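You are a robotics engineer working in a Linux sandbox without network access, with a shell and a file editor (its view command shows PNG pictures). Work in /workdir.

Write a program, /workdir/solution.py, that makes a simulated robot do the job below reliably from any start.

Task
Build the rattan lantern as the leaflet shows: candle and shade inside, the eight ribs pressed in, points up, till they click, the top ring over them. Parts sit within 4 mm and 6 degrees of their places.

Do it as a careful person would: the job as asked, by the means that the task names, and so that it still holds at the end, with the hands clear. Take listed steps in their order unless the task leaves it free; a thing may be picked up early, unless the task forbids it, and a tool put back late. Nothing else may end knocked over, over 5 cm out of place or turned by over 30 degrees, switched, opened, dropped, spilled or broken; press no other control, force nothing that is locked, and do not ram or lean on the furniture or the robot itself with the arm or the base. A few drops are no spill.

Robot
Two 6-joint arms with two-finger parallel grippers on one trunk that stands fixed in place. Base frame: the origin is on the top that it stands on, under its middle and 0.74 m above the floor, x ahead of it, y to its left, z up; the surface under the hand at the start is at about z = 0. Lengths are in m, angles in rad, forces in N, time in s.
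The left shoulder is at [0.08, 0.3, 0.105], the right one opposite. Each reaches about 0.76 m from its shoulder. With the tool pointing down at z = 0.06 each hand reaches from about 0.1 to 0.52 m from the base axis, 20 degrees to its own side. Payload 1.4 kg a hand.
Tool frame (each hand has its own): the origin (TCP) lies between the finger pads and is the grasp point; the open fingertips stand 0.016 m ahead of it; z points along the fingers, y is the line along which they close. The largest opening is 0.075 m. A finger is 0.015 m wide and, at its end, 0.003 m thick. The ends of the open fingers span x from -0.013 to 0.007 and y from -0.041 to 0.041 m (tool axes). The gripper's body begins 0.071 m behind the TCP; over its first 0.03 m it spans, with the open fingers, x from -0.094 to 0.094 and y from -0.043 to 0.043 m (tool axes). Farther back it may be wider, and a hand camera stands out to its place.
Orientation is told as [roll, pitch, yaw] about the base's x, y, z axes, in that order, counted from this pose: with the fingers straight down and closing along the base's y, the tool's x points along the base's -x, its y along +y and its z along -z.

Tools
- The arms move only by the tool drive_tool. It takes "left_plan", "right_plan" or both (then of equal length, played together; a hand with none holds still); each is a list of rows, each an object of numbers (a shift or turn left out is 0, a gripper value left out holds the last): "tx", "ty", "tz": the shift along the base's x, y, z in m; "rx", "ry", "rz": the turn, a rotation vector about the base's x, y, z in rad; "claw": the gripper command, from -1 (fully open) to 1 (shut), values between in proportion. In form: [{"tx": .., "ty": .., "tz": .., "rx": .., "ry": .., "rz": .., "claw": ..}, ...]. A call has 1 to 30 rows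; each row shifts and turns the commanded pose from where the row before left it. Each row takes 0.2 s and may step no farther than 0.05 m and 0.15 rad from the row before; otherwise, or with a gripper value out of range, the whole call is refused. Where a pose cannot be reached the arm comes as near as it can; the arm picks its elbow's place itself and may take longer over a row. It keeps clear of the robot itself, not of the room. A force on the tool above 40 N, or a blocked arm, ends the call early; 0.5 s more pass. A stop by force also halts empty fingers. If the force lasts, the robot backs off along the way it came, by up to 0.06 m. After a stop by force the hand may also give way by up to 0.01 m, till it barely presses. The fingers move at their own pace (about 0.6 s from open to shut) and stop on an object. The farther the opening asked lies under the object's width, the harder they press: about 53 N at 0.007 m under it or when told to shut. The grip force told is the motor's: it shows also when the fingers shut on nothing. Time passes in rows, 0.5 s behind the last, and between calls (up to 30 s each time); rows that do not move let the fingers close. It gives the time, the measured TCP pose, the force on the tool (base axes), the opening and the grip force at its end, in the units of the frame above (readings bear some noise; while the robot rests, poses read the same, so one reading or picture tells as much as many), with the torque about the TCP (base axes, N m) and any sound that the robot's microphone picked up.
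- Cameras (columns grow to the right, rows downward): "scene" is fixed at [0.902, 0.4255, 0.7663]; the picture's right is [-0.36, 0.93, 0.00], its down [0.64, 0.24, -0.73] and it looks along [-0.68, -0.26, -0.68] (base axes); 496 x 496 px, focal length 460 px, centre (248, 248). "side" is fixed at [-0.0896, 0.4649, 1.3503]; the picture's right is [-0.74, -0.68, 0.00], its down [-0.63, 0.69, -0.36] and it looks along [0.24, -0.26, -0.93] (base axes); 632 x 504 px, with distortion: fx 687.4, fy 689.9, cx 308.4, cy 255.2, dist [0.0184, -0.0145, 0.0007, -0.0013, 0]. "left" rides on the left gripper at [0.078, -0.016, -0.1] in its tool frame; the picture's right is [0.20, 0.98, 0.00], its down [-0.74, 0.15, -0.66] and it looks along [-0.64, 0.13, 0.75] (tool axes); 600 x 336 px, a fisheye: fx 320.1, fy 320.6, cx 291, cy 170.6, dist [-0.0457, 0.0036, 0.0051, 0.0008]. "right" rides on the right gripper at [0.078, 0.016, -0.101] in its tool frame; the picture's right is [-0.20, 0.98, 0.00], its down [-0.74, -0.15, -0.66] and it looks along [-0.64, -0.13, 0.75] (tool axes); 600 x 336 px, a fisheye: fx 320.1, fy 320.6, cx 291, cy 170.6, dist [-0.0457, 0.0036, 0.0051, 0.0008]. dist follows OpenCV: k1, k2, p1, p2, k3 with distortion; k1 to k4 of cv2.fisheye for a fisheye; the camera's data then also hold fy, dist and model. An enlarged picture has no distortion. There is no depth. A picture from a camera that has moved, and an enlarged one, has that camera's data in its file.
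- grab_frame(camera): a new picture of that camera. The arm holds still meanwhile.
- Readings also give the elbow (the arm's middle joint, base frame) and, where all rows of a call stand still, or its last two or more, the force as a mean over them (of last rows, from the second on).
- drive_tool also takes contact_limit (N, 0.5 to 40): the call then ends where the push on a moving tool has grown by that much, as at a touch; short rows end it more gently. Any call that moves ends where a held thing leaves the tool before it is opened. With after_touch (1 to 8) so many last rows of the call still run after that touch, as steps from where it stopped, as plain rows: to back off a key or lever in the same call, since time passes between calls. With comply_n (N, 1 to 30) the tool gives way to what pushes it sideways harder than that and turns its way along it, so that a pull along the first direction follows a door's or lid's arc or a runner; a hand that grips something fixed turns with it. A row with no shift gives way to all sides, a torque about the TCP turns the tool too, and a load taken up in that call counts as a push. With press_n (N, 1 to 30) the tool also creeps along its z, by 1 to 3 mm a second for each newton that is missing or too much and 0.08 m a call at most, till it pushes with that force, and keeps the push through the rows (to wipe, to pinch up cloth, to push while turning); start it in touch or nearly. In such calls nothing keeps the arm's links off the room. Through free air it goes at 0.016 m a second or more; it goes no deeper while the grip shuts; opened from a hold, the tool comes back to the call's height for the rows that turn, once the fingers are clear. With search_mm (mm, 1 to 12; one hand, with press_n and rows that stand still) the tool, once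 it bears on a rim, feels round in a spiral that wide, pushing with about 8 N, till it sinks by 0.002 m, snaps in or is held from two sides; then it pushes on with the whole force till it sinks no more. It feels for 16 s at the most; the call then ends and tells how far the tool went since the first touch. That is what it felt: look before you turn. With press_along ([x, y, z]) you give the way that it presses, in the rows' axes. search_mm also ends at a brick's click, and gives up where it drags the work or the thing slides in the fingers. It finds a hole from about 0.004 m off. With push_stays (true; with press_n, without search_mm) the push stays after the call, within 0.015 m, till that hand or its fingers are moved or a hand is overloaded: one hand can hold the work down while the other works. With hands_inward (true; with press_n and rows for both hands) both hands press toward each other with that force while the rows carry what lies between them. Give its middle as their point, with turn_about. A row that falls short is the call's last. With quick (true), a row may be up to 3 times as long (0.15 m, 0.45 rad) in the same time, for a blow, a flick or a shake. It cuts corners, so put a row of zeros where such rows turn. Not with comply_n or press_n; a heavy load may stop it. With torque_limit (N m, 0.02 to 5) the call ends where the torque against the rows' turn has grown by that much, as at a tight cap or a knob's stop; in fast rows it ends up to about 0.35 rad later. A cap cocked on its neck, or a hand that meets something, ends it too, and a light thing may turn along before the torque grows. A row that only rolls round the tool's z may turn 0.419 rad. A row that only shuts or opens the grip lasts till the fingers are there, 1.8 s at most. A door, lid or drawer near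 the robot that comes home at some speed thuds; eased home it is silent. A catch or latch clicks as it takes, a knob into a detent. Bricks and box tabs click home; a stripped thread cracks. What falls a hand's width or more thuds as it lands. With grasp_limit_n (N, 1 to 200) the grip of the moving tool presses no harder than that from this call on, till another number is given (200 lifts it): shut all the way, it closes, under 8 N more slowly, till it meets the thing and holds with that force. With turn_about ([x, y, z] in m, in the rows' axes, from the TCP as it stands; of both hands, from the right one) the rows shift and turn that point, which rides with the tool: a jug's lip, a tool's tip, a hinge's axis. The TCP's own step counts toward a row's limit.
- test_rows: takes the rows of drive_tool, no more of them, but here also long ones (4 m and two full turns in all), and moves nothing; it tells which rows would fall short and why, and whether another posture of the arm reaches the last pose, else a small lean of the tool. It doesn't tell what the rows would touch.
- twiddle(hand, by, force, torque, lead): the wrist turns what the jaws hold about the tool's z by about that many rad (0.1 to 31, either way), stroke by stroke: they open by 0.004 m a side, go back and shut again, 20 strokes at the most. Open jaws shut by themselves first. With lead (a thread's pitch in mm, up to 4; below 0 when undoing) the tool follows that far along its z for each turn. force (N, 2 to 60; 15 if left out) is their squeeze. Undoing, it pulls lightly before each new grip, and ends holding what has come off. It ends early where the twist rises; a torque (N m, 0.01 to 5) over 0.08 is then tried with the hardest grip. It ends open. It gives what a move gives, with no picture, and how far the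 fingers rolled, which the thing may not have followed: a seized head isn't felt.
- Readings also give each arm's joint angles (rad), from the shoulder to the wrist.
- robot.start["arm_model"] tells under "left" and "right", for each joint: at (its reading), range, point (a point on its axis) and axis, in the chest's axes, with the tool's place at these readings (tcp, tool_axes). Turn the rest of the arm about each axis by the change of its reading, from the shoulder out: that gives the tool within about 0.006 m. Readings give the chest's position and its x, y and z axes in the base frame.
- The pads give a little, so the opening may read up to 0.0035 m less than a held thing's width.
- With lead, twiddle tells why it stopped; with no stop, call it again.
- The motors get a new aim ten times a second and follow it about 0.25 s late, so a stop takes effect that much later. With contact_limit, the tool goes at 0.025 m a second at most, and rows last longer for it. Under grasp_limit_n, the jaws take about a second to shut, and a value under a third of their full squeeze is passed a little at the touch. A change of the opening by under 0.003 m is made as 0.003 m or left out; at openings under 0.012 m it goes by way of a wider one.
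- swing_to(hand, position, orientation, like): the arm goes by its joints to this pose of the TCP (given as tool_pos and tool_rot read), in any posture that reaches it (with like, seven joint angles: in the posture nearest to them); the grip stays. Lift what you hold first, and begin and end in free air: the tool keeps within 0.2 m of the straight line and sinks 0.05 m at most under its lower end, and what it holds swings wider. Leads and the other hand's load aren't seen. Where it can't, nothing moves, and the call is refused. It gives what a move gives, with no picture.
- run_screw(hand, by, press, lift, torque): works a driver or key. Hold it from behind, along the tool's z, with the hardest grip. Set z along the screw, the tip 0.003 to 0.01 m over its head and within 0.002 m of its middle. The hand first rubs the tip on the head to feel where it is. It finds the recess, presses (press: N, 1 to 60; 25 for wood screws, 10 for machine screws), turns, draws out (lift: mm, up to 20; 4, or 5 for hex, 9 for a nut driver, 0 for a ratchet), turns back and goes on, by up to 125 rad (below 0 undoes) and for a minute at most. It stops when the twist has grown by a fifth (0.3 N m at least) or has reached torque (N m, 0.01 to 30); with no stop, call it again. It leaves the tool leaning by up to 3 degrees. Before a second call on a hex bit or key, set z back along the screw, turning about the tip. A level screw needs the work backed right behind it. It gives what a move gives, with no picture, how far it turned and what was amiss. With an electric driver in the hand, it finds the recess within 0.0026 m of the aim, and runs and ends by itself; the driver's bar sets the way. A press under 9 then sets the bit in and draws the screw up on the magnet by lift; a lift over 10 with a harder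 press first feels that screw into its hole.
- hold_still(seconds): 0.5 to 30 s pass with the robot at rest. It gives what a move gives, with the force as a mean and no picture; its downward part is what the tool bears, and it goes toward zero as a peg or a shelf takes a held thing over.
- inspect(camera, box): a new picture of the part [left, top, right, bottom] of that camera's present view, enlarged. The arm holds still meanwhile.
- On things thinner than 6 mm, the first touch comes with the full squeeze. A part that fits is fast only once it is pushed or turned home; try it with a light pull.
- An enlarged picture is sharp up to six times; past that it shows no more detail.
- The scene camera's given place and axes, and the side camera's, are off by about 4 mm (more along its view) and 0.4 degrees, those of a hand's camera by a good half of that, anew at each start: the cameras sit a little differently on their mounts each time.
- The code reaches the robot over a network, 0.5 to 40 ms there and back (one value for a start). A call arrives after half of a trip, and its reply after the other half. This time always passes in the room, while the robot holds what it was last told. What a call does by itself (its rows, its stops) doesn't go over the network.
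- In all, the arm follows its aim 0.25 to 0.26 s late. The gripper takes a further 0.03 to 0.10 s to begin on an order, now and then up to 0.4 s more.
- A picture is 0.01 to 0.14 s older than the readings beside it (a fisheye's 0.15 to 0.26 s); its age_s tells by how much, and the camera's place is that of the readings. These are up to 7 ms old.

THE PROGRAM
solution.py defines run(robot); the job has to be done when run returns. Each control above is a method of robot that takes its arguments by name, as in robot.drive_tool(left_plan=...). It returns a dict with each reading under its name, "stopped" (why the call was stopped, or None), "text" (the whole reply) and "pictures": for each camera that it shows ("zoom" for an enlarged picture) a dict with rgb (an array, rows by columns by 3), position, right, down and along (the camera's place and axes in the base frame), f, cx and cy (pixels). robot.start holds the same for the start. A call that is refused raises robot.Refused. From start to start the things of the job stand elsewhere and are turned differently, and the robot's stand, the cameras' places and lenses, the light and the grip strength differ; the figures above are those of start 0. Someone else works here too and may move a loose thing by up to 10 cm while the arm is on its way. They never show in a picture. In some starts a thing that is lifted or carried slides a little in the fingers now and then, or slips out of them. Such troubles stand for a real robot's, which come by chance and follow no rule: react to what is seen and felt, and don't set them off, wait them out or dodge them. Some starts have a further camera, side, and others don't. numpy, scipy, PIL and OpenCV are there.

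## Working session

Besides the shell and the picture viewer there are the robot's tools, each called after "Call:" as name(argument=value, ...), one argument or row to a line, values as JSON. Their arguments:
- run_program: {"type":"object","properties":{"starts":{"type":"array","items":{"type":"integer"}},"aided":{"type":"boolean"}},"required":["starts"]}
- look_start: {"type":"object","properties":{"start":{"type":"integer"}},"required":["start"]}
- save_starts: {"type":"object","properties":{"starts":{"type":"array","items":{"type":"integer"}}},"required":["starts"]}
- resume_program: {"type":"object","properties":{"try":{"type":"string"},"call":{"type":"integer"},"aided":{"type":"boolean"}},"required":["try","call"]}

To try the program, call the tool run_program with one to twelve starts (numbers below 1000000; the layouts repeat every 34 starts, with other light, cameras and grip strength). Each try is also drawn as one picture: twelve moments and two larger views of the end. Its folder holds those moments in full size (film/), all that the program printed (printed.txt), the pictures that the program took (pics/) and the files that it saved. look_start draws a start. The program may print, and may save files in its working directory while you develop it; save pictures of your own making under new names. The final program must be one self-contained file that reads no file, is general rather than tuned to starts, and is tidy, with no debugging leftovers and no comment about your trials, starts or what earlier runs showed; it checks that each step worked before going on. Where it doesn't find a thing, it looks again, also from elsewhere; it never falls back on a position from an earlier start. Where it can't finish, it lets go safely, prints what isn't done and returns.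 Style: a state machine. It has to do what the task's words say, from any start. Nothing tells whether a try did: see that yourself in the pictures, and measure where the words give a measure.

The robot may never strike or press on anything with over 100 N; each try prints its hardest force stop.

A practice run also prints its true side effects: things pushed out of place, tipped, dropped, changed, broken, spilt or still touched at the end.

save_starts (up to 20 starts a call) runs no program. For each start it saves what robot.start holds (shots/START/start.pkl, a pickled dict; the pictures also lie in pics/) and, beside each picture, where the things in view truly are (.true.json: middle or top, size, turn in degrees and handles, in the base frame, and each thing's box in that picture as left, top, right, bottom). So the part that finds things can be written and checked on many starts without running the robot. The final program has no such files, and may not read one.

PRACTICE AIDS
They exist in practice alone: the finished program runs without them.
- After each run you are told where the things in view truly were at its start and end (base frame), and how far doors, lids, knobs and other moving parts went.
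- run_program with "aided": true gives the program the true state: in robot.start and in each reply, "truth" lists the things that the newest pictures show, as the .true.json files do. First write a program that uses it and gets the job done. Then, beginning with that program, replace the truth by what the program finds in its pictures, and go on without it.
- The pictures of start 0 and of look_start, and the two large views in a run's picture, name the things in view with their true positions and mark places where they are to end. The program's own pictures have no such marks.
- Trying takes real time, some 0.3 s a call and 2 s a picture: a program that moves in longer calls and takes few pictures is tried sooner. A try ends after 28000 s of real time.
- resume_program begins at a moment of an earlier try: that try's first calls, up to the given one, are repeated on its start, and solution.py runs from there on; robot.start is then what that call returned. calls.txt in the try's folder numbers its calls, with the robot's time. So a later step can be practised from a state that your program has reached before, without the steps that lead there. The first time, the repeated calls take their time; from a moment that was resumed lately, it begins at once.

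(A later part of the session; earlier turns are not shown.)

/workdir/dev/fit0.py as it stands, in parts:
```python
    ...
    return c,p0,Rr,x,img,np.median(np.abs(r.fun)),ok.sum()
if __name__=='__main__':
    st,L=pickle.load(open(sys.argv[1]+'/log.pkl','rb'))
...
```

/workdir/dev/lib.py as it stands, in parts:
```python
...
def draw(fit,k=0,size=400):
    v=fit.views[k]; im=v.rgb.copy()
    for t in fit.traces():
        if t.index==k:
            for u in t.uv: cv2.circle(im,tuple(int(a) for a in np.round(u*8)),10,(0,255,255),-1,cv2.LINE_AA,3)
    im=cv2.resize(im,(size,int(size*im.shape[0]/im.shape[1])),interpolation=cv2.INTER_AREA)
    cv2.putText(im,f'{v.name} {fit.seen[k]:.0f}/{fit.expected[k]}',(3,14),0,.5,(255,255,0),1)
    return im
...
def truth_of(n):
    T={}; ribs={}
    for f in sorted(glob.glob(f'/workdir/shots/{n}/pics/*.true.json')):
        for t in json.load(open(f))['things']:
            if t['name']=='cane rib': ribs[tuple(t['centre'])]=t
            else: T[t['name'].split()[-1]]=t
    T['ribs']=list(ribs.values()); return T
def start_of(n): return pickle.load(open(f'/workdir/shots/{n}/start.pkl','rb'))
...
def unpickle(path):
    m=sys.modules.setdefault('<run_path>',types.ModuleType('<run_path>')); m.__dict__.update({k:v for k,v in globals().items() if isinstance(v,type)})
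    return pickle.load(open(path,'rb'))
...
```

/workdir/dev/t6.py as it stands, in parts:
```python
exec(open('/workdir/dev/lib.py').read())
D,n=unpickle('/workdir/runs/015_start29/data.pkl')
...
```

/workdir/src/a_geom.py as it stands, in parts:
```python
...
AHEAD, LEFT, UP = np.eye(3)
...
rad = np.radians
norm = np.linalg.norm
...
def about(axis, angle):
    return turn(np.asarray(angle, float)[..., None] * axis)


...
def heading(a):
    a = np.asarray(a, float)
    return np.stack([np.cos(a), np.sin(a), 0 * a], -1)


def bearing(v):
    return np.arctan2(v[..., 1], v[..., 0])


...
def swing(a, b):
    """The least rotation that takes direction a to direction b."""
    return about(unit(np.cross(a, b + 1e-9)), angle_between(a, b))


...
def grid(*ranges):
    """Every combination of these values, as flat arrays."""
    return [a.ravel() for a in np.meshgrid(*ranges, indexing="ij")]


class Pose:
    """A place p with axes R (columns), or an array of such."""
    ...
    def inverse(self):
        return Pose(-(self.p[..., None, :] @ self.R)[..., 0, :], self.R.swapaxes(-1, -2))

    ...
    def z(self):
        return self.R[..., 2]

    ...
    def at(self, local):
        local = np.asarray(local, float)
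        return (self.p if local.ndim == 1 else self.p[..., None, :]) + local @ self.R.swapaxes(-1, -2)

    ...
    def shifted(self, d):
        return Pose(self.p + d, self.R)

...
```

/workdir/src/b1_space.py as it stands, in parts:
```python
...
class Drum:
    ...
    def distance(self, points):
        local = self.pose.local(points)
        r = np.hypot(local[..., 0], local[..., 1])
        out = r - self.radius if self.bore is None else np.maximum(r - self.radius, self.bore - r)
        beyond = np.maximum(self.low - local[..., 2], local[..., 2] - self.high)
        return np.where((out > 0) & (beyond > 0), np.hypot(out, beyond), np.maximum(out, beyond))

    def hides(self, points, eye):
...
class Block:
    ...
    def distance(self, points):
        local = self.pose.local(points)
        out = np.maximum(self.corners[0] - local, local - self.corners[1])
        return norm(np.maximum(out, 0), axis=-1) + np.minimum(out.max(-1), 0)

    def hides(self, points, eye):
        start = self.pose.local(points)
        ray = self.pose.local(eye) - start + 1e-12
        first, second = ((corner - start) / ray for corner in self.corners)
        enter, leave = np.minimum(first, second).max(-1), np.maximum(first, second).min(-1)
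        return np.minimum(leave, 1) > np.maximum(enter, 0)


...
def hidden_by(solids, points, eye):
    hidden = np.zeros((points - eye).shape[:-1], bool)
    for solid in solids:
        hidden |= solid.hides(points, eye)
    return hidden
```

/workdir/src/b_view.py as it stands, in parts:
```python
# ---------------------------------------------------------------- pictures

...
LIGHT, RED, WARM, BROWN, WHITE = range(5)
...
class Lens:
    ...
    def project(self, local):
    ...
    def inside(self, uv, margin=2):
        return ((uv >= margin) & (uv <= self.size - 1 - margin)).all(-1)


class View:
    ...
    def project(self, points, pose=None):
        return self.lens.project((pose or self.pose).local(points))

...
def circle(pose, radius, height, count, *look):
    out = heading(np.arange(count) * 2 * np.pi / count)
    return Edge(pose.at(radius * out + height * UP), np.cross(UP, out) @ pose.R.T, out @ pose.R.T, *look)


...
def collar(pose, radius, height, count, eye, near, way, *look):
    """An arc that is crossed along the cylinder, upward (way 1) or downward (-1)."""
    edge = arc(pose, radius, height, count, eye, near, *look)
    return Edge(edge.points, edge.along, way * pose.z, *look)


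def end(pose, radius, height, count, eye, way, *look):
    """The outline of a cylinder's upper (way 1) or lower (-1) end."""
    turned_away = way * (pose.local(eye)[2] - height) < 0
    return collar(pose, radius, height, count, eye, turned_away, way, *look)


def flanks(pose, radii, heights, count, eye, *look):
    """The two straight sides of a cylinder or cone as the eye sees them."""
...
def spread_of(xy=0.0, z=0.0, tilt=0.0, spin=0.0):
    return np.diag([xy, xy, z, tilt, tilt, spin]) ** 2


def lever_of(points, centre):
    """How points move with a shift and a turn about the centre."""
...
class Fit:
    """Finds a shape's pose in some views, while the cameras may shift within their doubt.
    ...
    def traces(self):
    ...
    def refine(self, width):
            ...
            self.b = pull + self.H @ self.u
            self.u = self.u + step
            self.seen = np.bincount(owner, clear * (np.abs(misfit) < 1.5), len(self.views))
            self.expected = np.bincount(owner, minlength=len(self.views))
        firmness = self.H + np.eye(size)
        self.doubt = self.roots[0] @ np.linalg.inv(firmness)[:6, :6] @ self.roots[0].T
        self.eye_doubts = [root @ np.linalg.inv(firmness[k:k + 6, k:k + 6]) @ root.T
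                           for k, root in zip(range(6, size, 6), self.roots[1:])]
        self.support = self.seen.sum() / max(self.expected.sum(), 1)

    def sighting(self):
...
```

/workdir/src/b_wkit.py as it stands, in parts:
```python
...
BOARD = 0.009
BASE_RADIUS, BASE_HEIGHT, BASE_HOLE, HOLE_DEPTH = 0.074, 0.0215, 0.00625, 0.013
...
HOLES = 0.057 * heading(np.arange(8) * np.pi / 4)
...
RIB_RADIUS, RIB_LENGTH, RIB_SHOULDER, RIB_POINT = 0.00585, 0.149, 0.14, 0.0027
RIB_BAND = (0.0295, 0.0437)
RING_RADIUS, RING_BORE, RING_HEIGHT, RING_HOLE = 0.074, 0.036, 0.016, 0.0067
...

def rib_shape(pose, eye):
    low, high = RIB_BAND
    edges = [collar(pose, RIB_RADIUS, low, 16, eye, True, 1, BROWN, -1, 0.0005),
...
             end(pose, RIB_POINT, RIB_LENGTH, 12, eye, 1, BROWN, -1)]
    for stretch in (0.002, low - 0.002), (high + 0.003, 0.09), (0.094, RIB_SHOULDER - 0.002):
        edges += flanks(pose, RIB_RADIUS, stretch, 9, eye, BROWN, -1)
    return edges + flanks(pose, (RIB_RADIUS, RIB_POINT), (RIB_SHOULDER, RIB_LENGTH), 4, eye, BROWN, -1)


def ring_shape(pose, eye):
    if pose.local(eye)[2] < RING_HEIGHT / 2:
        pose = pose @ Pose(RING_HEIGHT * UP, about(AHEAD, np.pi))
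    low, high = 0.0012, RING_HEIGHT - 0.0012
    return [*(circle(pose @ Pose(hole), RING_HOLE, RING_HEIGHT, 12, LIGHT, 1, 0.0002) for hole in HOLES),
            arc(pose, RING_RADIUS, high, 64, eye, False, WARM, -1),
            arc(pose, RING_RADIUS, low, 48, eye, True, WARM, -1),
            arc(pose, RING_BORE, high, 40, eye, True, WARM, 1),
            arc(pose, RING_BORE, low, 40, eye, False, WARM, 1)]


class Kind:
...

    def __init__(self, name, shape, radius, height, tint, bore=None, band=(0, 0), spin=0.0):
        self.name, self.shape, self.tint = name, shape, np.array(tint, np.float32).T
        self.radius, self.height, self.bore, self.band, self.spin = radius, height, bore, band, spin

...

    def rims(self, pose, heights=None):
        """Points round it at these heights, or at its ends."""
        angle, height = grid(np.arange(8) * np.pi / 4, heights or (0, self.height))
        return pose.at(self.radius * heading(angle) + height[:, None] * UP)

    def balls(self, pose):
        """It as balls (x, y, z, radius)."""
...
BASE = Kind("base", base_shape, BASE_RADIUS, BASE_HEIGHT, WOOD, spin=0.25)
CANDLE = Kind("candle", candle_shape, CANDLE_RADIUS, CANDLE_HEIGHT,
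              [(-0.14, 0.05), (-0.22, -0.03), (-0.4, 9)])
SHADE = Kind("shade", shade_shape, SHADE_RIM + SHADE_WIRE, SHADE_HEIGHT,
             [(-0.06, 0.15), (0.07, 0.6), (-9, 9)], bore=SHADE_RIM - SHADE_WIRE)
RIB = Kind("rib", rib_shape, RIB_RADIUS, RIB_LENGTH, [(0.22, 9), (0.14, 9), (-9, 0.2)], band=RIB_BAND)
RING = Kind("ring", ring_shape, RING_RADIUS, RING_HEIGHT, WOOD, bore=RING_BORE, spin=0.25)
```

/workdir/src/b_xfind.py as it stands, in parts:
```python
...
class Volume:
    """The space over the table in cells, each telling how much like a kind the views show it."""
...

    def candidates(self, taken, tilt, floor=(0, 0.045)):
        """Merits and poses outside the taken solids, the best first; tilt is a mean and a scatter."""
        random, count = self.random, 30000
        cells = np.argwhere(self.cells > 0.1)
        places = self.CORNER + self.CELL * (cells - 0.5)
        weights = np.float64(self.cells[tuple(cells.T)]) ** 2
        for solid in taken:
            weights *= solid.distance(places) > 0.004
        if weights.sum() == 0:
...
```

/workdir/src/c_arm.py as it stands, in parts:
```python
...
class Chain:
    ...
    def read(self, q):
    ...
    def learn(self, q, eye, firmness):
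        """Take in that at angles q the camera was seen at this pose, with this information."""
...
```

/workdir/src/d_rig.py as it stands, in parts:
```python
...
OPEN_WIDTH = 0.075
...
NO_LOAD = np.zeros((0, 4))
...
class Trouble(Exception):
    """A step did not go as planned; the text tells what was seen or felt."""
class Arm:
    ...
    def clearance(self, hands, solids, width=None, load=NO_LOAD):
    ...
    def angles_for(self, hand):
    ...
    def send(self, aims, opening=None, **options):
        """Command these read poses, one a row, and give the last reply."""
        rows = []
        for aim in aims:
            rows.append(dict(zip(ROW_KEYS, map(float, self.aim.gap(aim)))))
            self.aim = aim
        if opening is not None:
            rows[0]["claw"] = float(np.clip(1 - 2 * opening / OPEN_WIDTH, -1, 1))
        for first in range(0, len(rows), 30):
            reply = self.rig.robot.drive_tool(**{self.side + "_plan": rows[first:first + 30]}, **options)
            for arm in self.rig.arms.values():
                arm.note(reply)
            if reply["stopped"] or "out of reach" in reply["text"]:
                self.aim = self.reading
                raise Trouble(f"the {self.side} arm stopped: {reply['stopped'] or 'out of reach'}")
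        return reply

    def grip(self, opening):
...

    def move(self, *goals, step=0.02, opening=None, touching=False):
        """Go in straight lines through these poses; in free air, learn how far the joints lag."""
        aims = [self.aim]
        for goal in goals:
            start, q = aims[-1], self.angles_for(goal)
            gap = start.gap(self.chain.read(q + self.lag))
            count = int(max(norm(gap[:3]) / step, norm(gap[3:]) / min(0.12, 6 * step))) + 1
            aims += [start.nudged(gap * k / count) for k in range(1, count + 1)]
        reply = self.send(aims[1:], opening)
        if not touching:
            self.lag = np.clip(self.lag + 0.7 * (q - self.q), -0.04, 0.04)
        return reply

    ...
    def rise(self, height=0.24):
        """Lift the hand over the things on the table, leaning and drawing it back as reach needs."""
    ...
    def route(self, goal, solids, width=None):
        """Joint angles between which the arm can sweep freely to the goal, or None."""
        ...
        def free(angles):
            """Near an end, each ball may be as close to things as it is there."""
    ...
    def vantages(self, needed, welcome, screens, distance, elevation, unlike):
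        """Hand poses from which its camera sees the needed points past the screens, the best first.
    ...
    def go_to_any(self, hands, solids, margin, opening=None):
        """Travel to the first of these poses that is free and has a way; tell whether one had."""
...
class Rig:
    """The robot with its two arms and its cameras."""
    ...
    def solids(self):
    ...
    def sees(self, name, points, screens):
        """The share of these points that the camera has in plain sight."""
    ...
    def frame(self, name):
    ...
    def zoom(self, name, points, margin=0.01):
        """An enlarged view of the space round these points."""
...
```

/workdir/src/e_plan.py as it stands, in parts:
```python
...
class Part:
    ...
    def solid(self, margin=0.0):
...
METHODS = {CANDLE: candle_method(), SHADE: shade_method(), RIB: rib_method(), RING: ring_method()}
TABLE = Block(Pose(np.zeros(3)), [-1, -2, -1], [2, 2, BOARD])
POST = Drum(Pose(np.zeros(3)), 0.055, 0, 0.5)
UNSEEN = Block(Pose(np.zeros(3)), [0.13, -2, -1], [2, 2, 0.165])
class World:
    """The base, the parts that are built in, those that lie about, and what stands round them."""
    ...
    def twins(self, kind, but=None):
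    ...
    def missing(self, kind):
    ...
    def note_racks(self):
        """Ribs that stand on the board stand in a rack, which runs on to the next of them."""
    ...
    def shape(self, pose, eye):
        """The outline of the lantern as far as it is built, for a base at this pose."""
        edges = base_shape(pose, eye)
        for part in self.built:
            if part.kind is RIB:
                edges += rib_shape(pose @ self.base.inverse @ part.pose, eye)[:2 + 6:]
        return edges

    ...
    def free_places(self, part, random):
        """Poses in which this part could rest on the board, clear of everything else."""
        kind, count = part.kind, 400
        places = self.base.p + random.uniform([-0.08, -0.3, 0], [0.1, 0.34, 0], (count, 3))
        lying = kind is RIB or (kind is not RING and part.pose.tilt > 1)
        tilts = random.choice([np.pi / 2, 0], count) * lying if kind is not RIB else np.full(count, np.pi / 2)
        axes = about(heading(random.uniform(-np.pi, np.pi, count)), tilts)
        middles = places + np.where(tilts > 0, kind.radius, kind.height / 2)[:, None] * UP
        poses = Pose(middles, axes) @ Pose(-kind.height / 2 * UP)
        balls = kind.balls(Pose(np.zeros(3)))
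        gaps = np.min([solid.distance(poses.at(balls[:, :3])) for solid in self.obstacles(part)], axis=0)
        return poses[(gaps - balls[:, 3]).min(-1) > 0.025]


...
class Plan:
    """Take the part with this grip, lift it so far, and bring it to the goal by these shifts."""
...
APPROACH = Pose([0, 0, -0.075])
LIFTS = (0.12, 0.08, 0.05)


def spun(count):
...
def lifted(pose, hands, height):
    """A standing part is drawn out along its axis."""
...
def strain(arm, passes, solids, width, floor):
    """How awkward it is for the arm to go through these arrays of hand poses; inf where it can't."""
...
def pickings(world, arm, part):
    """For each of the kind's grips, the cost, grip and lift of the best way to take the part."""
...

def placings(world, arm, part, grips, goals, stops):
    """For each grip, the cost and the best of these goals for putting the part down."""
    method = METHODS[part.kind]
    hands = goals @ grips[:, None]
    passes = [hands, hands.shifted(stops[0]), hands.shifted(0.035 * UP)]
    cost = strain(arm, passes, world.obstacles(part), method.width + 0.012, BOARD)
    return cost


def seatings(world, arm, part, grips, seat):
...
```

```bash
cd /workdir; python3 - <<'E'
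s=open('src/b_wkit.py').read()
a=s.index('def rib_shape'); b=s.index('def ring_shape')
s=s[:a]+'''def rib_waist(pose, eye):
    low, high = RIB_BAND
    return [collar(pose, RIB_RADIUS, low, 16, eye, True, 1, BROWN, -1, 0.0005),
            collar(pose, RIB_RADIUS + 0.0003, high, 16, eye, True, 1, BROWN, 1, 0.0005),
            *flanks(pose, RIB_RADIUS, (HOLE_DEPTH + 0.002, low - 0.002), 6, eye, BROWN, -1)]


def rib_shape(pose, eye):
    look = eye, BROWN, -1
    return [*rib_waist(pose, eye),
            end(pose, RIB_RADIUS, 0, 16, eye, -1, BROWN, -1, 0.0005),
            end(pose, RIB_POINT, RIB_LENGTH, 12, eye, 1, BROWN, -1),
            *flanks(pose, RIB_RADIUS, (0.001, HOLE_DEPTH), 5, *look),
            *flanks(pose, RIB_RADIUS, (RIB_BAND[1] + 0.003, 0.09), 9, *look),
            *flanks(pose, RIB_RADIUS, (0.094, RIB_SHOULDER - 0.002), 9, *look),
            *flanks(pose, (RIB_RADIUS, RIB_POINT), (RIB_SHOULDER, RIB_LENGTH), 4, *look)]


'''+s[b:]
s=s.replace('''    def rims(self, pose, heights=None):''','''    def flipped(self, pose):
        return pose @ Pose(self.height * UP, about(AHEAD, np.pi))

    def rims(self, pose, heights=None):''')
s=s.replace("pose = pose @ Pose(RING_HEIGHT * UP, about(AHEAD, np.pi))","pose = RING.flipped(pose)")
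open('src/b_wkit.py','w').write(s)

s=open('src/b_view.py').read()
s=s.replace('''        self.support = self.seen.sum() / max(self.expected.sum(), 1)
''','''        self.support = self.seen.sum() / max(self.expected.sum(), 30)
        self.best_support = max(self.seen / np.maximum(self.expected, 30), default=0)
''').replace("max(self.expected.sum(), 1)","max(self.expected.sum(), 30)")
open('src/b_view.py','w').write(s)

s=open('src/e_plan.py').read()
s=s.replace("edges += rib_shape(pose @ self.base.inverse @ part.pose, eye)[:2 + 6:]","edges += rib_waist(pose @ self.base.inverse @ part.pose, eye)")
a=s.index('def placings(')
s=s[:a]+'''def placings(world, arm, part, grips, goal, stops):
    """For each grip, the cost and the hand pose of the best way to put the part down at the goal."""
    method = METHODS[part.kind]
    hands = goal @ spun(method.spins) @ grips[:, None]
    passes = [hands, hands.shifted(stops[0]), hands.shifted(0.035 * UP)]
    cost = strain(arm, passes, world.obstacles(part), method.width + 0.012, BOARD)
    best = np.arange(len(cost)), cost.argmin(1)
    return cost[best], hands[best]


def telltales(seat):
    """The points that have to be seen to line a part up with its seat."""
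    kind, method = seat.kind, METHODS[seat.kind]
    low = method.mouth + 0.002
    return kind.rims(seat.pose, (low, low + (0.045 if kind is RIB else kind.height)))


def blindness(world, arm, seat):
    """For each grip, a cost if neither the arm's own camera nor the other's could watch the seat."""
    if seat.kind is not RIB:
        return 0
    points, screens, other = telltales(seat)[::2], world.screens(), arm.other
    eyes = other.vantages(points, points[:0], screens, 0.28, rad(45), [])[:20] @ other.chain.mount
    hidden = hidden_by(screens, points, eyes.p[:, None]).mean(-1).min()
    foot = (METHODS[RIB].grips @ arm.chain.mount).inverse.p
    lens = arm.rig.lenses[arm.side]
    return np.where(lens.inside(lens.project(foot), 10), 1, 4) * hidden


def cheapest(plans):
    return min((plan for plan in plans if np.isfinite(plan.cost)), key=lambda plan: plan.cost, default=None)


class Planner:
    """Plans for one seat. The more chance, the more its plans differ from time to time."""

    def __init__(self, world, rig, parts, seat, chance):
        self.world, self.rig, self.parts, self.seat, self.chance = world, rig, parts, seat, chance
        self.grips, self.stops, self.seatings = METHODS[seat.kind].grips, world.stops(seat), {}
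        for arm in rig.arms.values():
            cost, hands = placings(world, arm, parts[0], self.grips, seat.pose, self.stops)
            if np.isfinite(cost).any():
                self.seatings[arm] = cost + blindness(world, arm, seat), hands

    def join(self, arm, part, taking, putting, *target):
        (first, grips, lifts), (second, hands) = taking, putting
        cost = first + second + self.chance * self.rig.random.random(len(first))
        k = cost.argmin()
        return Plan(cost[k], arm, part, grips[k], lifts[k], hands[k] @ grips[k].inverse, *target)

    def direct(self, parts):
        """The best way to bring one of these parts straight to the seat, or None."""
        return cheapest(self.join(arm, part, pickings(self.world, arm, part), putting, self.stops, self.seat)
                        for arm, putting in self.seatings.items() for part in parts)

    def indirect(self):
        """The best way to lay a part down elsewhere so that it can be seated from there, or None."""
        plans = []
        for part in self.parts[:2]:
            takings = {arm: pickings(self.world, arm, part) for arm in self.rig.arms.values()}
            for place in self.world.free_places(part, self.rig.random):
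                first = cheapest(self.join(arm, part, taking, placings(self.world, arm, part, self.grips, place, ASIDE), ASIDE)
                                 for arm, taking in takings.items() if np.isfinite(taking[0]).any())
                if first is not None:
                    first.cost += self.prospect(part, place)
                    plans.append(first)
        return cheapest(plans)

    def prospect(self, part, place):
        """The cost of seating the part if it lay at this place."""
        pose, part.pose = part.pose, place
        plan = self.direct([part])
        part.pose = pose
        return 20 if plan is None else plan.cost


def replan(world, rig, arm, part, grip, seat):
    """A way to put down a part that is held with this grip: at the seat, or with None anywhere free."""
    places, stops = (world.free_places(part, rig.random), ASIDE) if seat is None else ([seat.pose], world.stops(seat))
    plans = []
    for place in places:
        cost, hands = placings(world, arm, part, grip[None], place, stops)
        plans.append(Plan(cost[0], arm, part, grip, 0, hands[0] @ grip.inverse, stops, seat))
    return cheapest(plans)


'''
s=s.replace("LIFTS = (0.12, 0.08, 0.05)","LIFTS = (0.12, 0.08, 0.05)\nASIDE = [0.05 * UP]")
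s=s.replace("return poses[(gaps - balls[:, 3]).min(-1) > 0.025]","return [poses[k] for k in np.flatnonzero((gaps - balls[:, 3]).min(-1) > 0.025)[:50]]")
open('src/e_plan.py','w').write(s)
E
cat > src/f_sight.py <<'E'
# ---------------------------------------------------------------- looking for and at parts

NARROW = 0.004
NO_POINTS = np.zeros((0, 3))
BASE_PLAY = spread_of(0.001, 0.0002, 0.002, 0.012)


def carried_to(doubt, source, point):
    """The covariance of a shift and turn about the source, told about another point."""
    lever = np.vstack([lever_of(point[None], source)[0], np.eye(6)[3:]])
    return lever @ doubt @ lever.T


class Sight:
    """Moves the cameras about and keeps the world up to date with what they see."""

    def __init__(self, rig):
        self.rig, self.world, self.surveyed = rig, None, False

    def obstacles(self):
        known = self.world.obstacles() if self.world else [POST]
        return known + [TABLE if self.surveyed else UNSEEN]

    def park(self, arm, away_from=(), showing=NO_POINTS):
        """Draw an arm back, clear of these solids and leaving these points to the fixed cameras."""
        rests = arm.rests()
        cost = np.linspace(0, 0.15, len(rests.p))
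        if away_from:
            cost += 10 * np.maximum(0.1 - arm.clearance(rests, away_from), 0)
        for eye, _ in self.rig.fixed.values() if len(showing) else []:
            cost += [arm.solid(rests[k]).hides(showing, eye.p).mean() for k in range(len(cost))]
        if not arm.go_to_any(rests[np.argsort(cost)], self.obstacles(), 0.01, NARROW):
            raise Trouble(f"the {arm.side} arm finds no way back")

    def aim_at(self, arm, needed, distance, elevation, unlike=(), welcome=NO_POINTS, extra=()):
        """Bring an arm's camera to see these points; tell whether it got there."""
        screens = self.world.screens() + [arm.other.solid()]
        hands = arm.vantages(needed, welcome, screens, distance, rad(elevation), unlike)
        return arm.go_to_any(hands, self.obstacles() + list(extra), 0.03, NARROW)

    def find_base(self):
        """Look with the fixed cameras, the arms out of their way; failing that, with the hands'."""
        table = np.c_[tuple(grid(np.linspace(0.22, 0.44, 8), np.linspace(-0.5, 0.5, 34), [BOARD]))]
        unseen = table
        for attempt in range(5):
            for arm in self.rig.arms.values():
                self.park(arm, showing=unseen)
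            for name in self.rig.fixed if attempt < 2 else self.rig.lenses:
                volume = Volume([self.rig.frame(name)], BASE, table)
                for _, pose in volume.candidates([], (0, 0), (BOARD, BOARD + 0.004))[:3]:
                    fit = self.prove_base(name, Pose([*pose.p[:2], BOARD]))
                    if fit is not None:
                        self.world = World(fit.pose)
                        return
            eye = next(iter(self.rig.fixed.values()))[0].p
            hidden = unseen[hidden_by(self.rig.solids(), unseen, eye)]
            unseen = hidden if len(hidden) > 8 else table[self.rig.random.random(len(table)) < 0.03]
        raise Trouble("the lantern's base is not in sight")

    def prove_base(self, name, pose):
        """The base's fit at this place, unless it is hidden or the top ring fits better."""
        if self.rig.sees(name, BASE.rims(pose), []) < 0.6:
            return None
        view = self.rig.zoom(name, BASE.rims(pose), 0.03)
        view.doubt = spread_of()
        base, ring = (Fit([view], kind.shape, pose, spread_of(0.008, spin=kind.spin)) for kind in (BASE, RING))
        return base if base.support > max(0.55, ring.support) else None

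    def learn_from_base(self, name):
        """Better a camera's pose by a look at the base; tell whether that worked."""
        base = self.world.base
        eye, doubt = self.rig.eye(name)
        if self.rig.sees(name, BASE.rims(base), []) < 0.6:
            return False
        margin = 0.01 + 2 * np.sqrt(carried_to(doubt, eye.p, base.p).diagonal()[:3].max())
        fit = Fit([self.rig.zoom(name, BASE.rims(base), margin)], base_shape, base, spread_of())
        if fit.support > 0.5:
            self.rig.learn(fit)
        return fit.support > 0.5

    def calibrate(self):
        """Let every camera see the base, the hands' from several sides."""
        unsure = [name for name in self.rig.fixed if not self.learn_from_base(name)]
        holes = self.world.base.at(HOLES + (BASE_HEIGHT + 0.001) * UP)
        for arm in self.rig.arms.values():
            eyes = []
            while len(arm.chain.sightings) < 4:
                if len(eyes) == 9:
                    raise Trouble(f"the {arm.side} camera does not make out the base")
                if self.aim_at(arm, holes, 0.3, 55, eyes):
                    self.learn_from_base(arm.side)
                    unsure = [name for name in unsure if not self.learn_from_base(name)]
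                eyes.append(self.rig.eye(arm.side)[0].p)
            self.park(arm)

    def sweep(self, spots):
        """Pictures of the table round each of these spots, from the arms that are near it."""
        views = []
        for arm in self.rig.arms.values():
            eyes = []
            for spot in spots:
                far, farther = (norm(spot - one.foot) for one in (arm, arm.other))
                points = spot + np.vstack([0.11 * heading(np.arange(6) * np.pi / 3) + 0.04 * UP, [0.15 * UP]])
                for elevation in (60, 45) if far <= farther else (50,) if far < 0.6 else ():
                    if self.aim_at(arm, points, 0.4, elevation, eyes[-2:]):
                        views.append(self.rig.frame(arm.side))
                        eyes.append(views[-1].pose.p)
            if eyes:
                self.park(arm, showing=np.array(spots))
        return views + [self.rig.frame(name) for name in self.rig.fixed]

    def survey(self, focus, wanted):
        """Look round the focus first, then all over the table, till every loose part is known."""
        world, self.surveyed, views = self.world, False, []
        along = [world.base.p + [-0.03, y, 0] for y in (-0.27, 0.0, 0.22, 0.42)]
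        beside = [world.base.p + [x, y, 0] for x, y in zip(*grid([-0.16, 0.08], [-0.35, -0.1, 0.15, 0.4]))]
        for spots in [[focus]] * (focus is not None) + [along, beside]:
            views = views[-8:] + self.sweep(spots)
            self.confirm(views)
            for kind in METHODS:
                if world.missing(kind):
                    self.search(views, kind)
            if not any(map(world.missing, METHODS)):
                break
        self.surveyed = True
        if not any(part.kind is wanted for part in world.loose):
            raise Trouble(f"no loose {wanted.name} is in sight")

    def fit_part(self, views, part, doubt):
        world, kind = self.world, part.kind
        return Fit(views, kind.shape, part.pose, doubt, world.screens(part), world.twins(kind, part))

    def confirm(self, views):
        """Forget the loose parts that these views show not to be in their places."""
        for part in list(self.world.loose):
            fit = self.fit_part(views, part, part.doubt + spread_of(0.002, 0.001, 0.02))
            if fit.expected.sum() > 120 and fit.support < 0.4:
                self.world.loose.remove(part)
            elif fit.support >= 0.4:
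                part.pose, part.doubt = fit.pose, fit.doubt

    def search(self, views, kind):
        """Add the missing parts of a kind that the views show, standing or fallen."""
        world, volume = self.world, Volume(views, kind, self.world.board)
        doubt = spread_of(0.005, 0.005, 0.08, kind.spin)
        for tilt in STANDING, FALLEN:
            found = volume.candidates(world.screens() + world.bounds[:2], tilt)[:world.missing(kind) + 3]
            for merit, pose in found:
                if merit < kind.least_merit or not world.missing(kind):
                    break
                poses = [pose] if pose.tilt < 1 else [pose, kind.flipped(pose)]
                fit = max((self.fit_part(views, Part(kind, one), doubt) for one in poses), key=lambda one: one.support)
                part = Part(kind, fit.pose, fit.doubt)
                apart = all(other.solid().distance(part.middle) > 0 for other in world.loose + world.built)
                if fit.support > 0.42 and fit.seen.sum() > 60 and apart:
                    world.loose.append(part)
            world.note_racks()
            if not world.missing(kind):
                return

    def refind(self, arm, part):
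        """Look at a part with the camera of the hand before it; tell how far its place was off."""
        view = self.rig.zoom(arm.side, part.kind.rims(part.pose), 0.02)
        view.doubt = spread_of(0.0003, 0.0003, 0.001, 0.001)
        fit = self.fit_part([view], part, part.doubt + spread_of(0.003, 0.002, 0.015, part.kind.spin / 10))
        if fit.support < 0.45:
            self.world.loose.remove(part)
            raise Trouble(f"the {part.kind.name} is not where it was seen")
        before, part.pose, part.doubt = part.middle, fit.pose, fit.doubt
        return norm(part.middle - before)

    def post(self, watcher, seat, extra, unlike=()):
        """Bring the watcher's camera to see a seat, and the base for reference."""
        base = self.world.base.at(1.15 * HOLES + (BASE_HEIGHT + 0.001) * UP)
        return self.aim_at(watcher, telltales(seat), 0.25 + seat.kind.radius, 45, unlike, base, extra)

    def anchored(self, name, part):
        """An enlarged view of a part at the lantern, posed by the lantern in it; None if it can't be."""
        world, kind = self.world, part.kind
        points = kind.rims(part.pose, (0.02, 0.07) if kind is RIB else None)
        if self.rig.sees(name, points, world.screens()) < 0.3:
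            return None
        view = self.rig.zoom(name, np.vstack([points, BASE.rims(world.base)]), 0.012)
        view.doubt = view.doubt + carried_to(BASE_PLAY, world.base.p, view.pose.p)
        screens = [other.solid(-0.001) for other in world.built + world.loose] + [part.solid(0.003)]
        fit = Fit([view], world.shape, world.base, spread_of(), screens, grain=0.002)
        if fit.support < 0.4:
            return None
        view.pose, view.doubt = fit.poses()[1], fit.eye_doubts[0] + spread_of(5e-5, 5e-5, 1e-4, 1e-4)
        return view

    def measure(self, part, seat, watcher, extra, sure):
        """A fit of a part near its seat, from more sides till its place is sure to this much."""
        names, views, fit = list(self.rig.lenses), [], None
        for more in range(3):
            if more and not self.post(watcher, seat, extra, [view.pose.p for view in views]):
                continue
            views += filter(None, (self.anchored(name, part) for name in names))
            names = [watcher.side]
            for doubt in part.doubt, 4 * part.doubt + spread_of(0.008, 0.006, 0.08):
                fit = self.fit_part(views, part, doubt)
                if fit.best_support > 0.55 or fit.support > 0.45:
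                    break
            else:
                fit = None
            if fit is not None and np.linalg.eigvalsh(fit.doubt[:2, :2]).max() < sure ** 2:
                break
        return fit


E
cat > src/g_job.py <<'E'
# ---------------------------------------------------------------- the job

PRESS_FORCES = (5, 10, 13, 16, 19, 23)
MOST_SETBACKS = 8


class Job:
    """The state machine. Each state is a method that returns the next, or None at the end."""

    def __init__(self, robot):
        self.rig = Rig(robot)
        self.sight = Sight(self.rig)
        self.plan = self.held = self.focus = None
        self.setbacks = 0

    @property
    def world(self):
        return self.sight.world

    def run(self, state):
        while state is not None:
            try:
                state = state()
            except (Trouble, self.rig.robot.Refused) as trouble:
                print(f"{state.__name__}: {trouble}")
                self.setbacks += 1
                state = self.recover if self.setbacks <= MOST_SETBACKS else self.give_up

    # What is in the hand

    def in_hand(self):
        """The held part as it should now be."""
        part = self.plan.part
        part.pose = self.plan.arm.hand @ self.held
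        return part

    def hold(self, held):
        self.held = held
        self.plan.arm.load = NO_LOAD if held is None else self.plan.part.kind.balls(held)

    def grip_is_right(self):
        width = METHODS[self.plan.part.kind].width
        return max(width - 0.005, 0.001) < self.plan.arm.width < width + 0.006

    def check_grip(self):
        if not self.grip_is_right():
            raise Trouble(f"the {self.plan.part.kind.name} is not in the fingers")

    def loosen(self, shift, tilt):
        """Allow that the held part may have shifted and swung about the fingers by so much."""
        part = self.in_hand()
        part.doubt = part.doubt + carried_to(spread_of(shift, shift, tilt, tilt * (part.kind is RING)),
                                             self.plan.arm.hand.p, part.pose.p)

    def hand_for(self, shift):
        return self.plan.goal.shifted(shift) @ self.held.inverse

    def working_space(self):
        """The arm at the first stop and at the goal."""
        plan = self.plan
        hand = plan.goal @ plan.grip
        return [plan.arm.solid(hand.shifted(shift), plan.arm.load) for shift in (plan.stops[0], 0.05 * UP, 0)]

    def travel(self, goal, opening=None):
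        """Take the working arm to the goal; the other makes way if need be."""
        arm, other = self.plan.arm, self.plan.arm.other
        space = [arm.solid(hand, arm.load) for hand in (arm.hand, goal)]
        if other.clearance(other.hand, space[1:]) < 0.04 or not arm.travel(goal, self.sight.obstacles(), opening):
            self.sight.park(other, space)
            if not arm.travel(goal, self.sight.obstacles(), opening):
                raise Trouble(f"the {arm.side} arm has no free way")

    # States

    def begin(self):
        for arm in self.rig.arms.values():
            arm.rise()
        if self.world is None:
            self.sight.find_base()
        return self.calibrate

    def calibrate(self):
        self.sight.calibrate()
        return self.survey

    def survey(self):
        self.sight.survey(self.focus, self.world.open_seats[0].kind)
        return self.choose

    def choose(self):
        """Pick the next seat in the leaflet's order, a part for it and a way to get it there."""
        world = self.world
        if not world.open_seats:
            return self.finish
        kind = world.open_seats[0].kind
        parts = [part for part in world.loose if part.kind is kind]
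        if not parts:
            return self.survey
        on_base = [part for part in parts if norm((part.middle - world.base.p)[:2]) < BASE_RADIUS + 0.04]
        supply = min((arm.foot for arm in self.rig.arms.values()), key=lambda foot: norm(foot - parts[0].middle))
        seats = sorted((seat for seat in world.open_seats if seat.kind is kind), key=lambda seat: -norm(seat.pose.p - supply))
        entered = [seat for seat in seats if any(norm((part.pose.p - seat.pose.p)[:2]) < 0.008 for part in on_base)]
        planner = Planner(world, self.rig, on_base or parts, (entered or seats)[0], self.setbacks / 2)
        self.plan = planner.direct(planner.parts) or planner.indirect()
        if self.plan is None:
            raise Trouble(f"no arm can take the {kind.name} as it lies")
        self.focus = self.plan.part.middle * [1, 1, 0]
        return self.approach

    def approach(self):
        """Go before the part and look whether it is still there."""
        plan, part = self.plan, self.plan.part
        hand = part.pose @ plan.grip
        space = [plan.arm.solid(one) for one in (hand, lifted(part.pose, hand, plan.lift))]
        if plan.arm.other.clearance(plan.arm.other.hand, space) < 0.04:
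            self.sight.park(plan.arm.other, space)
        self.travel(hand @ APPROACH, METHODS[part.kind].opening)
        for _ in range(3):
            if self.sight.refind(plan.arm, part) < 0.006:
                return self.grasp
            plan.arm.move(part.pose @ plan.grip @ APPROACH)
        raise Trouble(f"the {part.kind.name}'s place is unsure")

    def grasp(self):
        plan, arm, part = self.plan, self.plan.arm, self.plan.part
        hand = part.pose @ plan.grip
        arm.move(hand @ APPROACH, hand @ Pose([0, 0, -0.025]))
        arm.move(hand, step=0.01, touching=True)
        self.world.loose.remove(part)
        taken = arm.hand.inverse @ part.pose
        arm.grip(0)
        self.check_grip()
        self.hold(taken.shifted((plan.grip.inverse.p - taken.p) * LEFT))
        part.doubt = spread_of()
        self.loosen(0.003, 0.05)
        arm.move(lifted(part.pose, hand, 0.03), lifted(part.pose, hand, plan.lift), step=0.015)
        return self.carry

    def carry(self):
        self.check_grip()
        self.travel(self.hand_for(self.plan.stops[0]))
        self.check_grip()
        if self.plan.seat is None:
            return self.lay_down
        self.sight.post(self.plan.arm.other, self.plan.seat, self.working_space())
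        return self.align

    def miss(self, stop, sure):
        """Measure the held part: how far it is from a stop sideways, and how far it is turned."""
        plan, part = self.plan, self.in_hand()
        fit = self.sight.measure(part, plan.seat, plan.arm.other, self.working_space(), sure)
        self.check_grip()
        if fit is None:
            raise Trouble(f"the {part.kind.name} in the hand is not made out")
        part.doubt = fit.doubt
        self.hold(plan.arm.hand.inverse @ fit.pose)
        gap = fit.pose.gap(plan.goal.shifted(stop))
        return norm(gap[:2]), norm(gap[3:])

    def come_down_to(self, stop):
        """Reach a stop from above, so that the joints' play lies as it will further down."""
        self.plan.arm.move(self.hand_for(stop + 0.005 * UP), self.hand_for(stop), step=0.008)
        self.loosen(0.0005, 0.003)

    def align(self):
        """Go by the stops to just over the seat, mending the aim by what the cameras see."""
        plan, slack = self.plan, METHODS[self.plan.part.kind].slack
        for k, stop in enumerate(plan.stops):
            last = k == len(plan.stops) - 1
            for attempt in range(4):
                if k or attempt:
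                    self.come_down_to(stop)
                off, turned = self.miss(stop, slack / 2 if last else 0.0015)
                if off < (slack if last else 0.012) and turned < (0.025 if last else 0.12):
                    break
        return self.insert

    def insert(self):
        """Lower the part into its guide; if it stands on the edge, lift it and line it up anew."""
        plan, arm, kind = self.plan, self.plan.arm, self.plan.part.kind
        method = METHODS[kind]
        depth = method.mouth - 0.008 if kind is RIB else -0.003
        for attempt in range(6):
            beside = (attempt > 1) * method.slack * heading(2.4 * attempt)
            arm.move(self.hand_for(beside + method.mouth * UP), self.hand_for(beside + depth * UP),
                     step=0.004, touching=True)
            if (self.in_hand().pose.p - plan.goal.p)[2] < min(method.mouth - 0.004, 0.015):
                return self.press if kind is RIB else self.release
            self.come_down_to(plan.stops[-1])
            self.loosen(0.001, 0.03)
            for _ in range(3):
                if self.miss(plan.stops[-1], method.slack / 2)[0] < method.slack:
                    break
                self.come_down_to(plan.stops[-1])
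        raise Trouble(f"the {kind.name} does not go in")

    def press(self):
        if not self.plan.arm.press(self.hand_for(0), PRESS_FORCES):
            raise Trouble("the rib did not click")
        return self.release

    def let_go(self):
        arm, method = self.plan.arm, METHODS[self.plan.part.kind]
        self.in_hand()
        self.hold(None)
        arm.grip(min(method.width + 0.016, OPEN_WIDTH))
        clear = np.select([arm.linkage.inverse(arm.hand.shifted(h * UP))[1] > 0.05 for h in (0.05, 0.04)], [0.05, 0.04], 0.03)
        arm.move(arm.hand.shifted(clear * UP), step=0.015)

    def release(self):
        self.let_go()
        return self.check

    def check(self):
        """See whether the part sits in its place; if not, it counts as loose again."""
        plan, part, world = self.plan, self.plan.part, self.world
        part.doubt = spread_of(0.002, 0.002, 0.02, 0.02 * (part.kind is RING))
        part.pose = plan.goal
        fit = self.sight.measure(part, plan.seat, plan.arm.other, [], 0.0012)
        if fit is None:
            raise Trouble(f"the {part.kind.name} is not seen in its place")
        part.pose, part.doubt = fit.pose, fit.doubt
        off = part.middle - plan.seat.middle
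        if norm(off) > 0.0035 or off[2] > 0.0025 or part.pose.tilt > rad(4):
            world.loose.append(part)
            self.setbacks += 1
            print(f"check: the {part.kind.name} sits {norm(off) * 1000:.0f} mm off")
            return self.choose if self.setbacks <= MOST_SETBACKS else self.give_up
        world.built.append(plan.seat if part.kind is RIB else part)
        world.open_seats.remove(plan.seat)
        self.setbacks = 0
        return self.choose

    def lay_down(self):
        plan = self.plan
        plan.arm.move(self.hand_for(0.01 * UP), self.hand_for(-0.001 * UP), step=0.008, touching=True)
        self.let_go()
        plan.part.pose, plan.part.doubt = plan.goal, spread_of(0.005, 0.001, 0.05, plan.part.kind.spin / 3)
        self.world.loose.append(plan.part)
        self.setbacks += 1
        return self.choose if self.setbacks <= MOST_SETBACKS else self.give_up

    def recover(self):
        """With a part in hand try again or lay it aside; without, clear the view and look round."""
        if self.held is not None and self.grip_is_right():
            plan, arm = self.plan, self.plan.arm
            height = (self.in_hand().pose.p - plan.goal.p)[2]
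            if height < plan.stops[0][2]:
                arm.move(arm.hand.shifted((plan.stops[0][2] - height) * UP), step=0.01)
            self.loosen(0.003, 0.05)
            seats = [plan.seat] * (self.setbacks % 3 > 0) + [None]
            plans = (replan(self.world, self.rig, arm, plan.part, self.held.inverse, seat) for seat in seats)
            self.plan = next(filter(None, plans), plan)
            return self.carry
        if self.plan is not None:
            self.focus = self.plan.arm.hand.p * [1, 1, 0]
            self.hold(None)
            self.plan.arm.grip(max(self.plan.arm.width, METHODS[self.plan.part.kind].opening))
        for arm in self.rig.arms.values():
            arm.rise()
        if not self.sight.surveyed and self.plan is None:
            return self.begin
        for arm in self.rig.arms.values():
            self.sight.park(arm)
        return self.survey

    def finish(self):
        for arm in self.rig.arms.values():
            self.sight.park(arm)
        print("The lantern is built.")

    def give_up(self):
        print("Not done:", ", ".join(seat.kind.name for seat in self.world.open_seats) if self.world else "all")


def run(robot):
    job = Job(robot)
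    job.run(job.begin)
E
python3 - <<'E'
s=open('/workdir/src/b_wkit.py').read()
s=s.replace("def __init__(self, name, shape, radius, height, tint, bore=None, band=(0, 0), spin=0.0):","def __init__(self, name, shape, radius, height, tint, bore=None, band=(0, 0), spin=0.0, least_merit=0.08):\n        self.least_merit = least_merit").replace("band=RIB_BAND)","band=RIB_BAND, least_merit=0.28)")
open('/workdir/src/b_wkit.py','w').write(s)
E
cat > dev/hook.py <<'E'

# ================= dev hooks
import pickle,sys,types,time,os,traceback
_T0=time.time(); _LOG=open('log.txt','w'); _N=[0]; _TAG=['']; _OPT=dict(STOP=None,NOSIDE=False,RESUME=None,VIEWS=False)
exec(open('/workdir/dev/opt.py').read())
def L(*a): print(f'[{time.time()-_T0:4.0f} c{_N[0]}]',*a,file=_LOG,flush=True)
def mm(x): return np.round(np.asarray(x)*1e3,1).tolist()
class Counting:
    def __init__(s,robot): s.r=robot; s.start=robot.start; s.Refused=robot.Refused
    def __getattr__(s,k):
        f=getattr(s.r,k)
        def g(**kw):
            _N[0]+=1; r=f(**kw)
            if k=='drive_tool':
                sd='left' if 'left_plan' in kw else 'right'; s.last=r
                if r.get('heard') or r['stopped'] or 'out of reach' in r['text']: L('   !!',sd,r.get('heard'),r['stopped'],r[sd+'_force'],r['text'][:300] if r['stopped'] or 'out of reach' in r['text'] else '')
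            return r
        return g
def _mod():
    m=sys.modules.setdefault('<run_path>',types.ModuleType('<run_path>')); m.__dict__.update({k:v for k,v in globals().items() if isinstance(v,(type,types.FunctionType))})
class _P(pickle.Pickler):
    def persistent_id(s,o): return o.name if isinstance(o,Kind) else None
class _U(pickle.Unpickler):
    def persistent_load(s,n): return globals()[n.upper()]
def _keep(job,name):
    _mod(); r=job.rig.robot; job.rig.robot=None
    _P(open(f'st_{_N[0]}_{name}.pkl','wb')).dump((job,_N[0],name)); job.rig.robot=r
_K=[0]
def _draw(fit,k):
    v=fit.views[k]; im=v.rgb.copy()
    for t in fit.traces():
        if t.index==k:
            for u in t.uv: cv2.circle(im,tuple(int(a) for a in np.round(u*8)),10,(0,255,255),-1,cv2.LINE_AA,3)
    cv2.putText(im,f'{v.name} {fit.seen[k]:.0f}/{fit.expected[k]}',(3,im.shape[0]-8),0,.7,(255,255,0),2)
    return im
_fi=Fit.__init__
def _fit(s,views,shape,pose,doubt,*a,**k):
    _fi(s,views,shape,pose,doubt,*a,**k); _K[0]+=1; nm=shape.__name__.replace('_shape','')
    if not doubt.any(): d=carried=views[0].pose.gap(s.poses()[1]); txt=f'eye {mm(norm(d[:3]))} {mm(norm(d[3:]))}'
    else: txt=f'at {mm(s.pose.p)} d {mm(s.pose.p-pose.p)} tilt {np.round(np.degrees(s.pose.z[:2]),1).tolist()} sd {mm(np.sqrt(s.doubt.diagonal()[:4]))}'
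    L(f'   f{_K[0]} {nm} {s.support:.2f}',' '.join(f'{v.name[:2]}{int(a)}/{int(b)}' for v,a,b in zip(views,s.seen,s.expected) if b or len(views)<5),txt)
    if len(views)<=5:
        for k in range(len(views)): cv2.imwrite(f'f{_K[0]:03d}_{nm}_{k}.jpg',_draw(s,k)[...,::-1],[1,80])
Fit.__init__=_fit
def _wrap(cls,name,before=None,after=None):
    f=getattr(cls,name)
    def g(s,*a,**k):
        if before: before(s,*a,**k)
        r=f(s,*a,**k)
        if after: after(s,r,*a,**k)
        return r
    g.__name__=name; setattr(cls,name,g)
class _Stop(BaseException): pass
def _state(name):
    def b(s):
        L('STATE',name,s.plan.part.kind.name+' '+s.plan.arm.side+f' w{mm(s.plan.arm.width)}' if s.plan and name!='choose' else '')
        if name in('choose','survey','carry','align','insert'): _keep(s,name)
        if _OPT['STOP'] and _OPT['STOP'](s,name): raise _Stop()
    return b
for _n in 'begin calibrate survey choose approach grasp carry align insert press release check lay_down recover finish give_up'.split(): _wrap(Job,_n,_state(_n))
_wrap(Job,'choose',None,lambda s,r: s.plan and r==s.approach and L(f'  plan c{s.plan.cost:.1f} {s.plan.arm.side} part {mm(s.plan.part.pose.p)} lean {180-np.degrees(s.plan.grip.tilt):.0f} lift {s.plan.lift} goal {mm(s.plan.goal.p-s.world.base.p)} seat {s.plan.seat is not None} q',np.degrees(s.plan.arm.linkage.inverse(s.plan.goal@s.plan.grip)[0]).round().tolist()))
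def _rel(job,v): return mm(v@about(UP,bearing(job.plan.goal.p-job.plan.arm.foot)))
_wrap(Job,'miss',None,lambda s,r,stop,sure: L('  miss rtz',_rel(s,s.plan.part.pose.p-s.plan.goal.p-stop),'turn',round(np.degrees(r[1]),1)))
_JOB=[None]
def _mv(s,r,*goals,**k):
    j=_JOB[0]; ex=f' part rtz {_rel(j,(s.hand@j.held).p-j.plan.goal.p)}' if j.held is not None and k.get('touching') else ''
    L(f'   mv {s.side[0]} err',mm(s.hand.p-goals[-1].p),'lag',mm(s.lag),'F',r[s.side+'_force'],ex)
_wrap(Arm,'move',None,_mv)
_wrap(Arm,'travel',None,lambda s,r,goal,*a,**k: L(f'   tr {s.side[0]} {r} to',mm(goal.p),'err',mm(s.hand.p-goal.p)))
_wrap(Volume,'candidates',None,lambda s,r,*a,**k: L('   cand',s.kind.name,[(round(float(m),2),np.round(p.p*1e3).astype(int).tolist(),round(np.degrees(p.tilt))) for m,p in r[:11 if s.kind is RIB else 4]]))
def _sv(s,views):
    if _OPT['VIEWS']:
        import copy; _mod(); vs=[copy.copy(v) for v in views]
        for v in vs: v.log=None; v.slope_maps={}; v.__dict__.pop('clear',None)
        _P(open(f'views_{_N[0]}.pkl','wb')).dump((vs,s.world))
_wrap(Sight,'confirm',_sv)
_print=print
def print(*a,**k):
    _print(*a,**k)
    if 'file' not in k: L('PRINT',*a)
def run(robot):
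    robot=Counting(robot)
    if _OPT['NOSIDE']: robot.start['pictures'].pop('side',None)
    if _OPT['RESUME']:
        _mod(); job,_N[0],name=_U(open(_OPT['RESUME'],'rb')).load(); job.rig.robot=robot
    else: job,name=Job(robot),'begin'
    _JOB[0]=job
    try: job.run(getattr(job,name))
    except _Stop: print('stopped')
    except Exception: print(traceback.format_exc()[-900:])
    print(f'{time.time()-_T0:.0f} s, {_N[0]} calls')
E
echo "_OPT.update(VIEWS=True,STOP=lambda j,n: n=='choose' and len(j.world.built)>=4)" > dev/opt.py
cat > dev/mock.py <<'E'
exec(open('/workdir/dev/lib.py').read())
class FakeRobot:
    def __init__(s,n): s.start=start_of(n)
def fake(n):
    J=Job(FakeRobot(n)); T=truth_of(n); W=J.sight.world=World(Pose([*T['base']['centre'][:2],BOARD])); J.sight.surveyed=True
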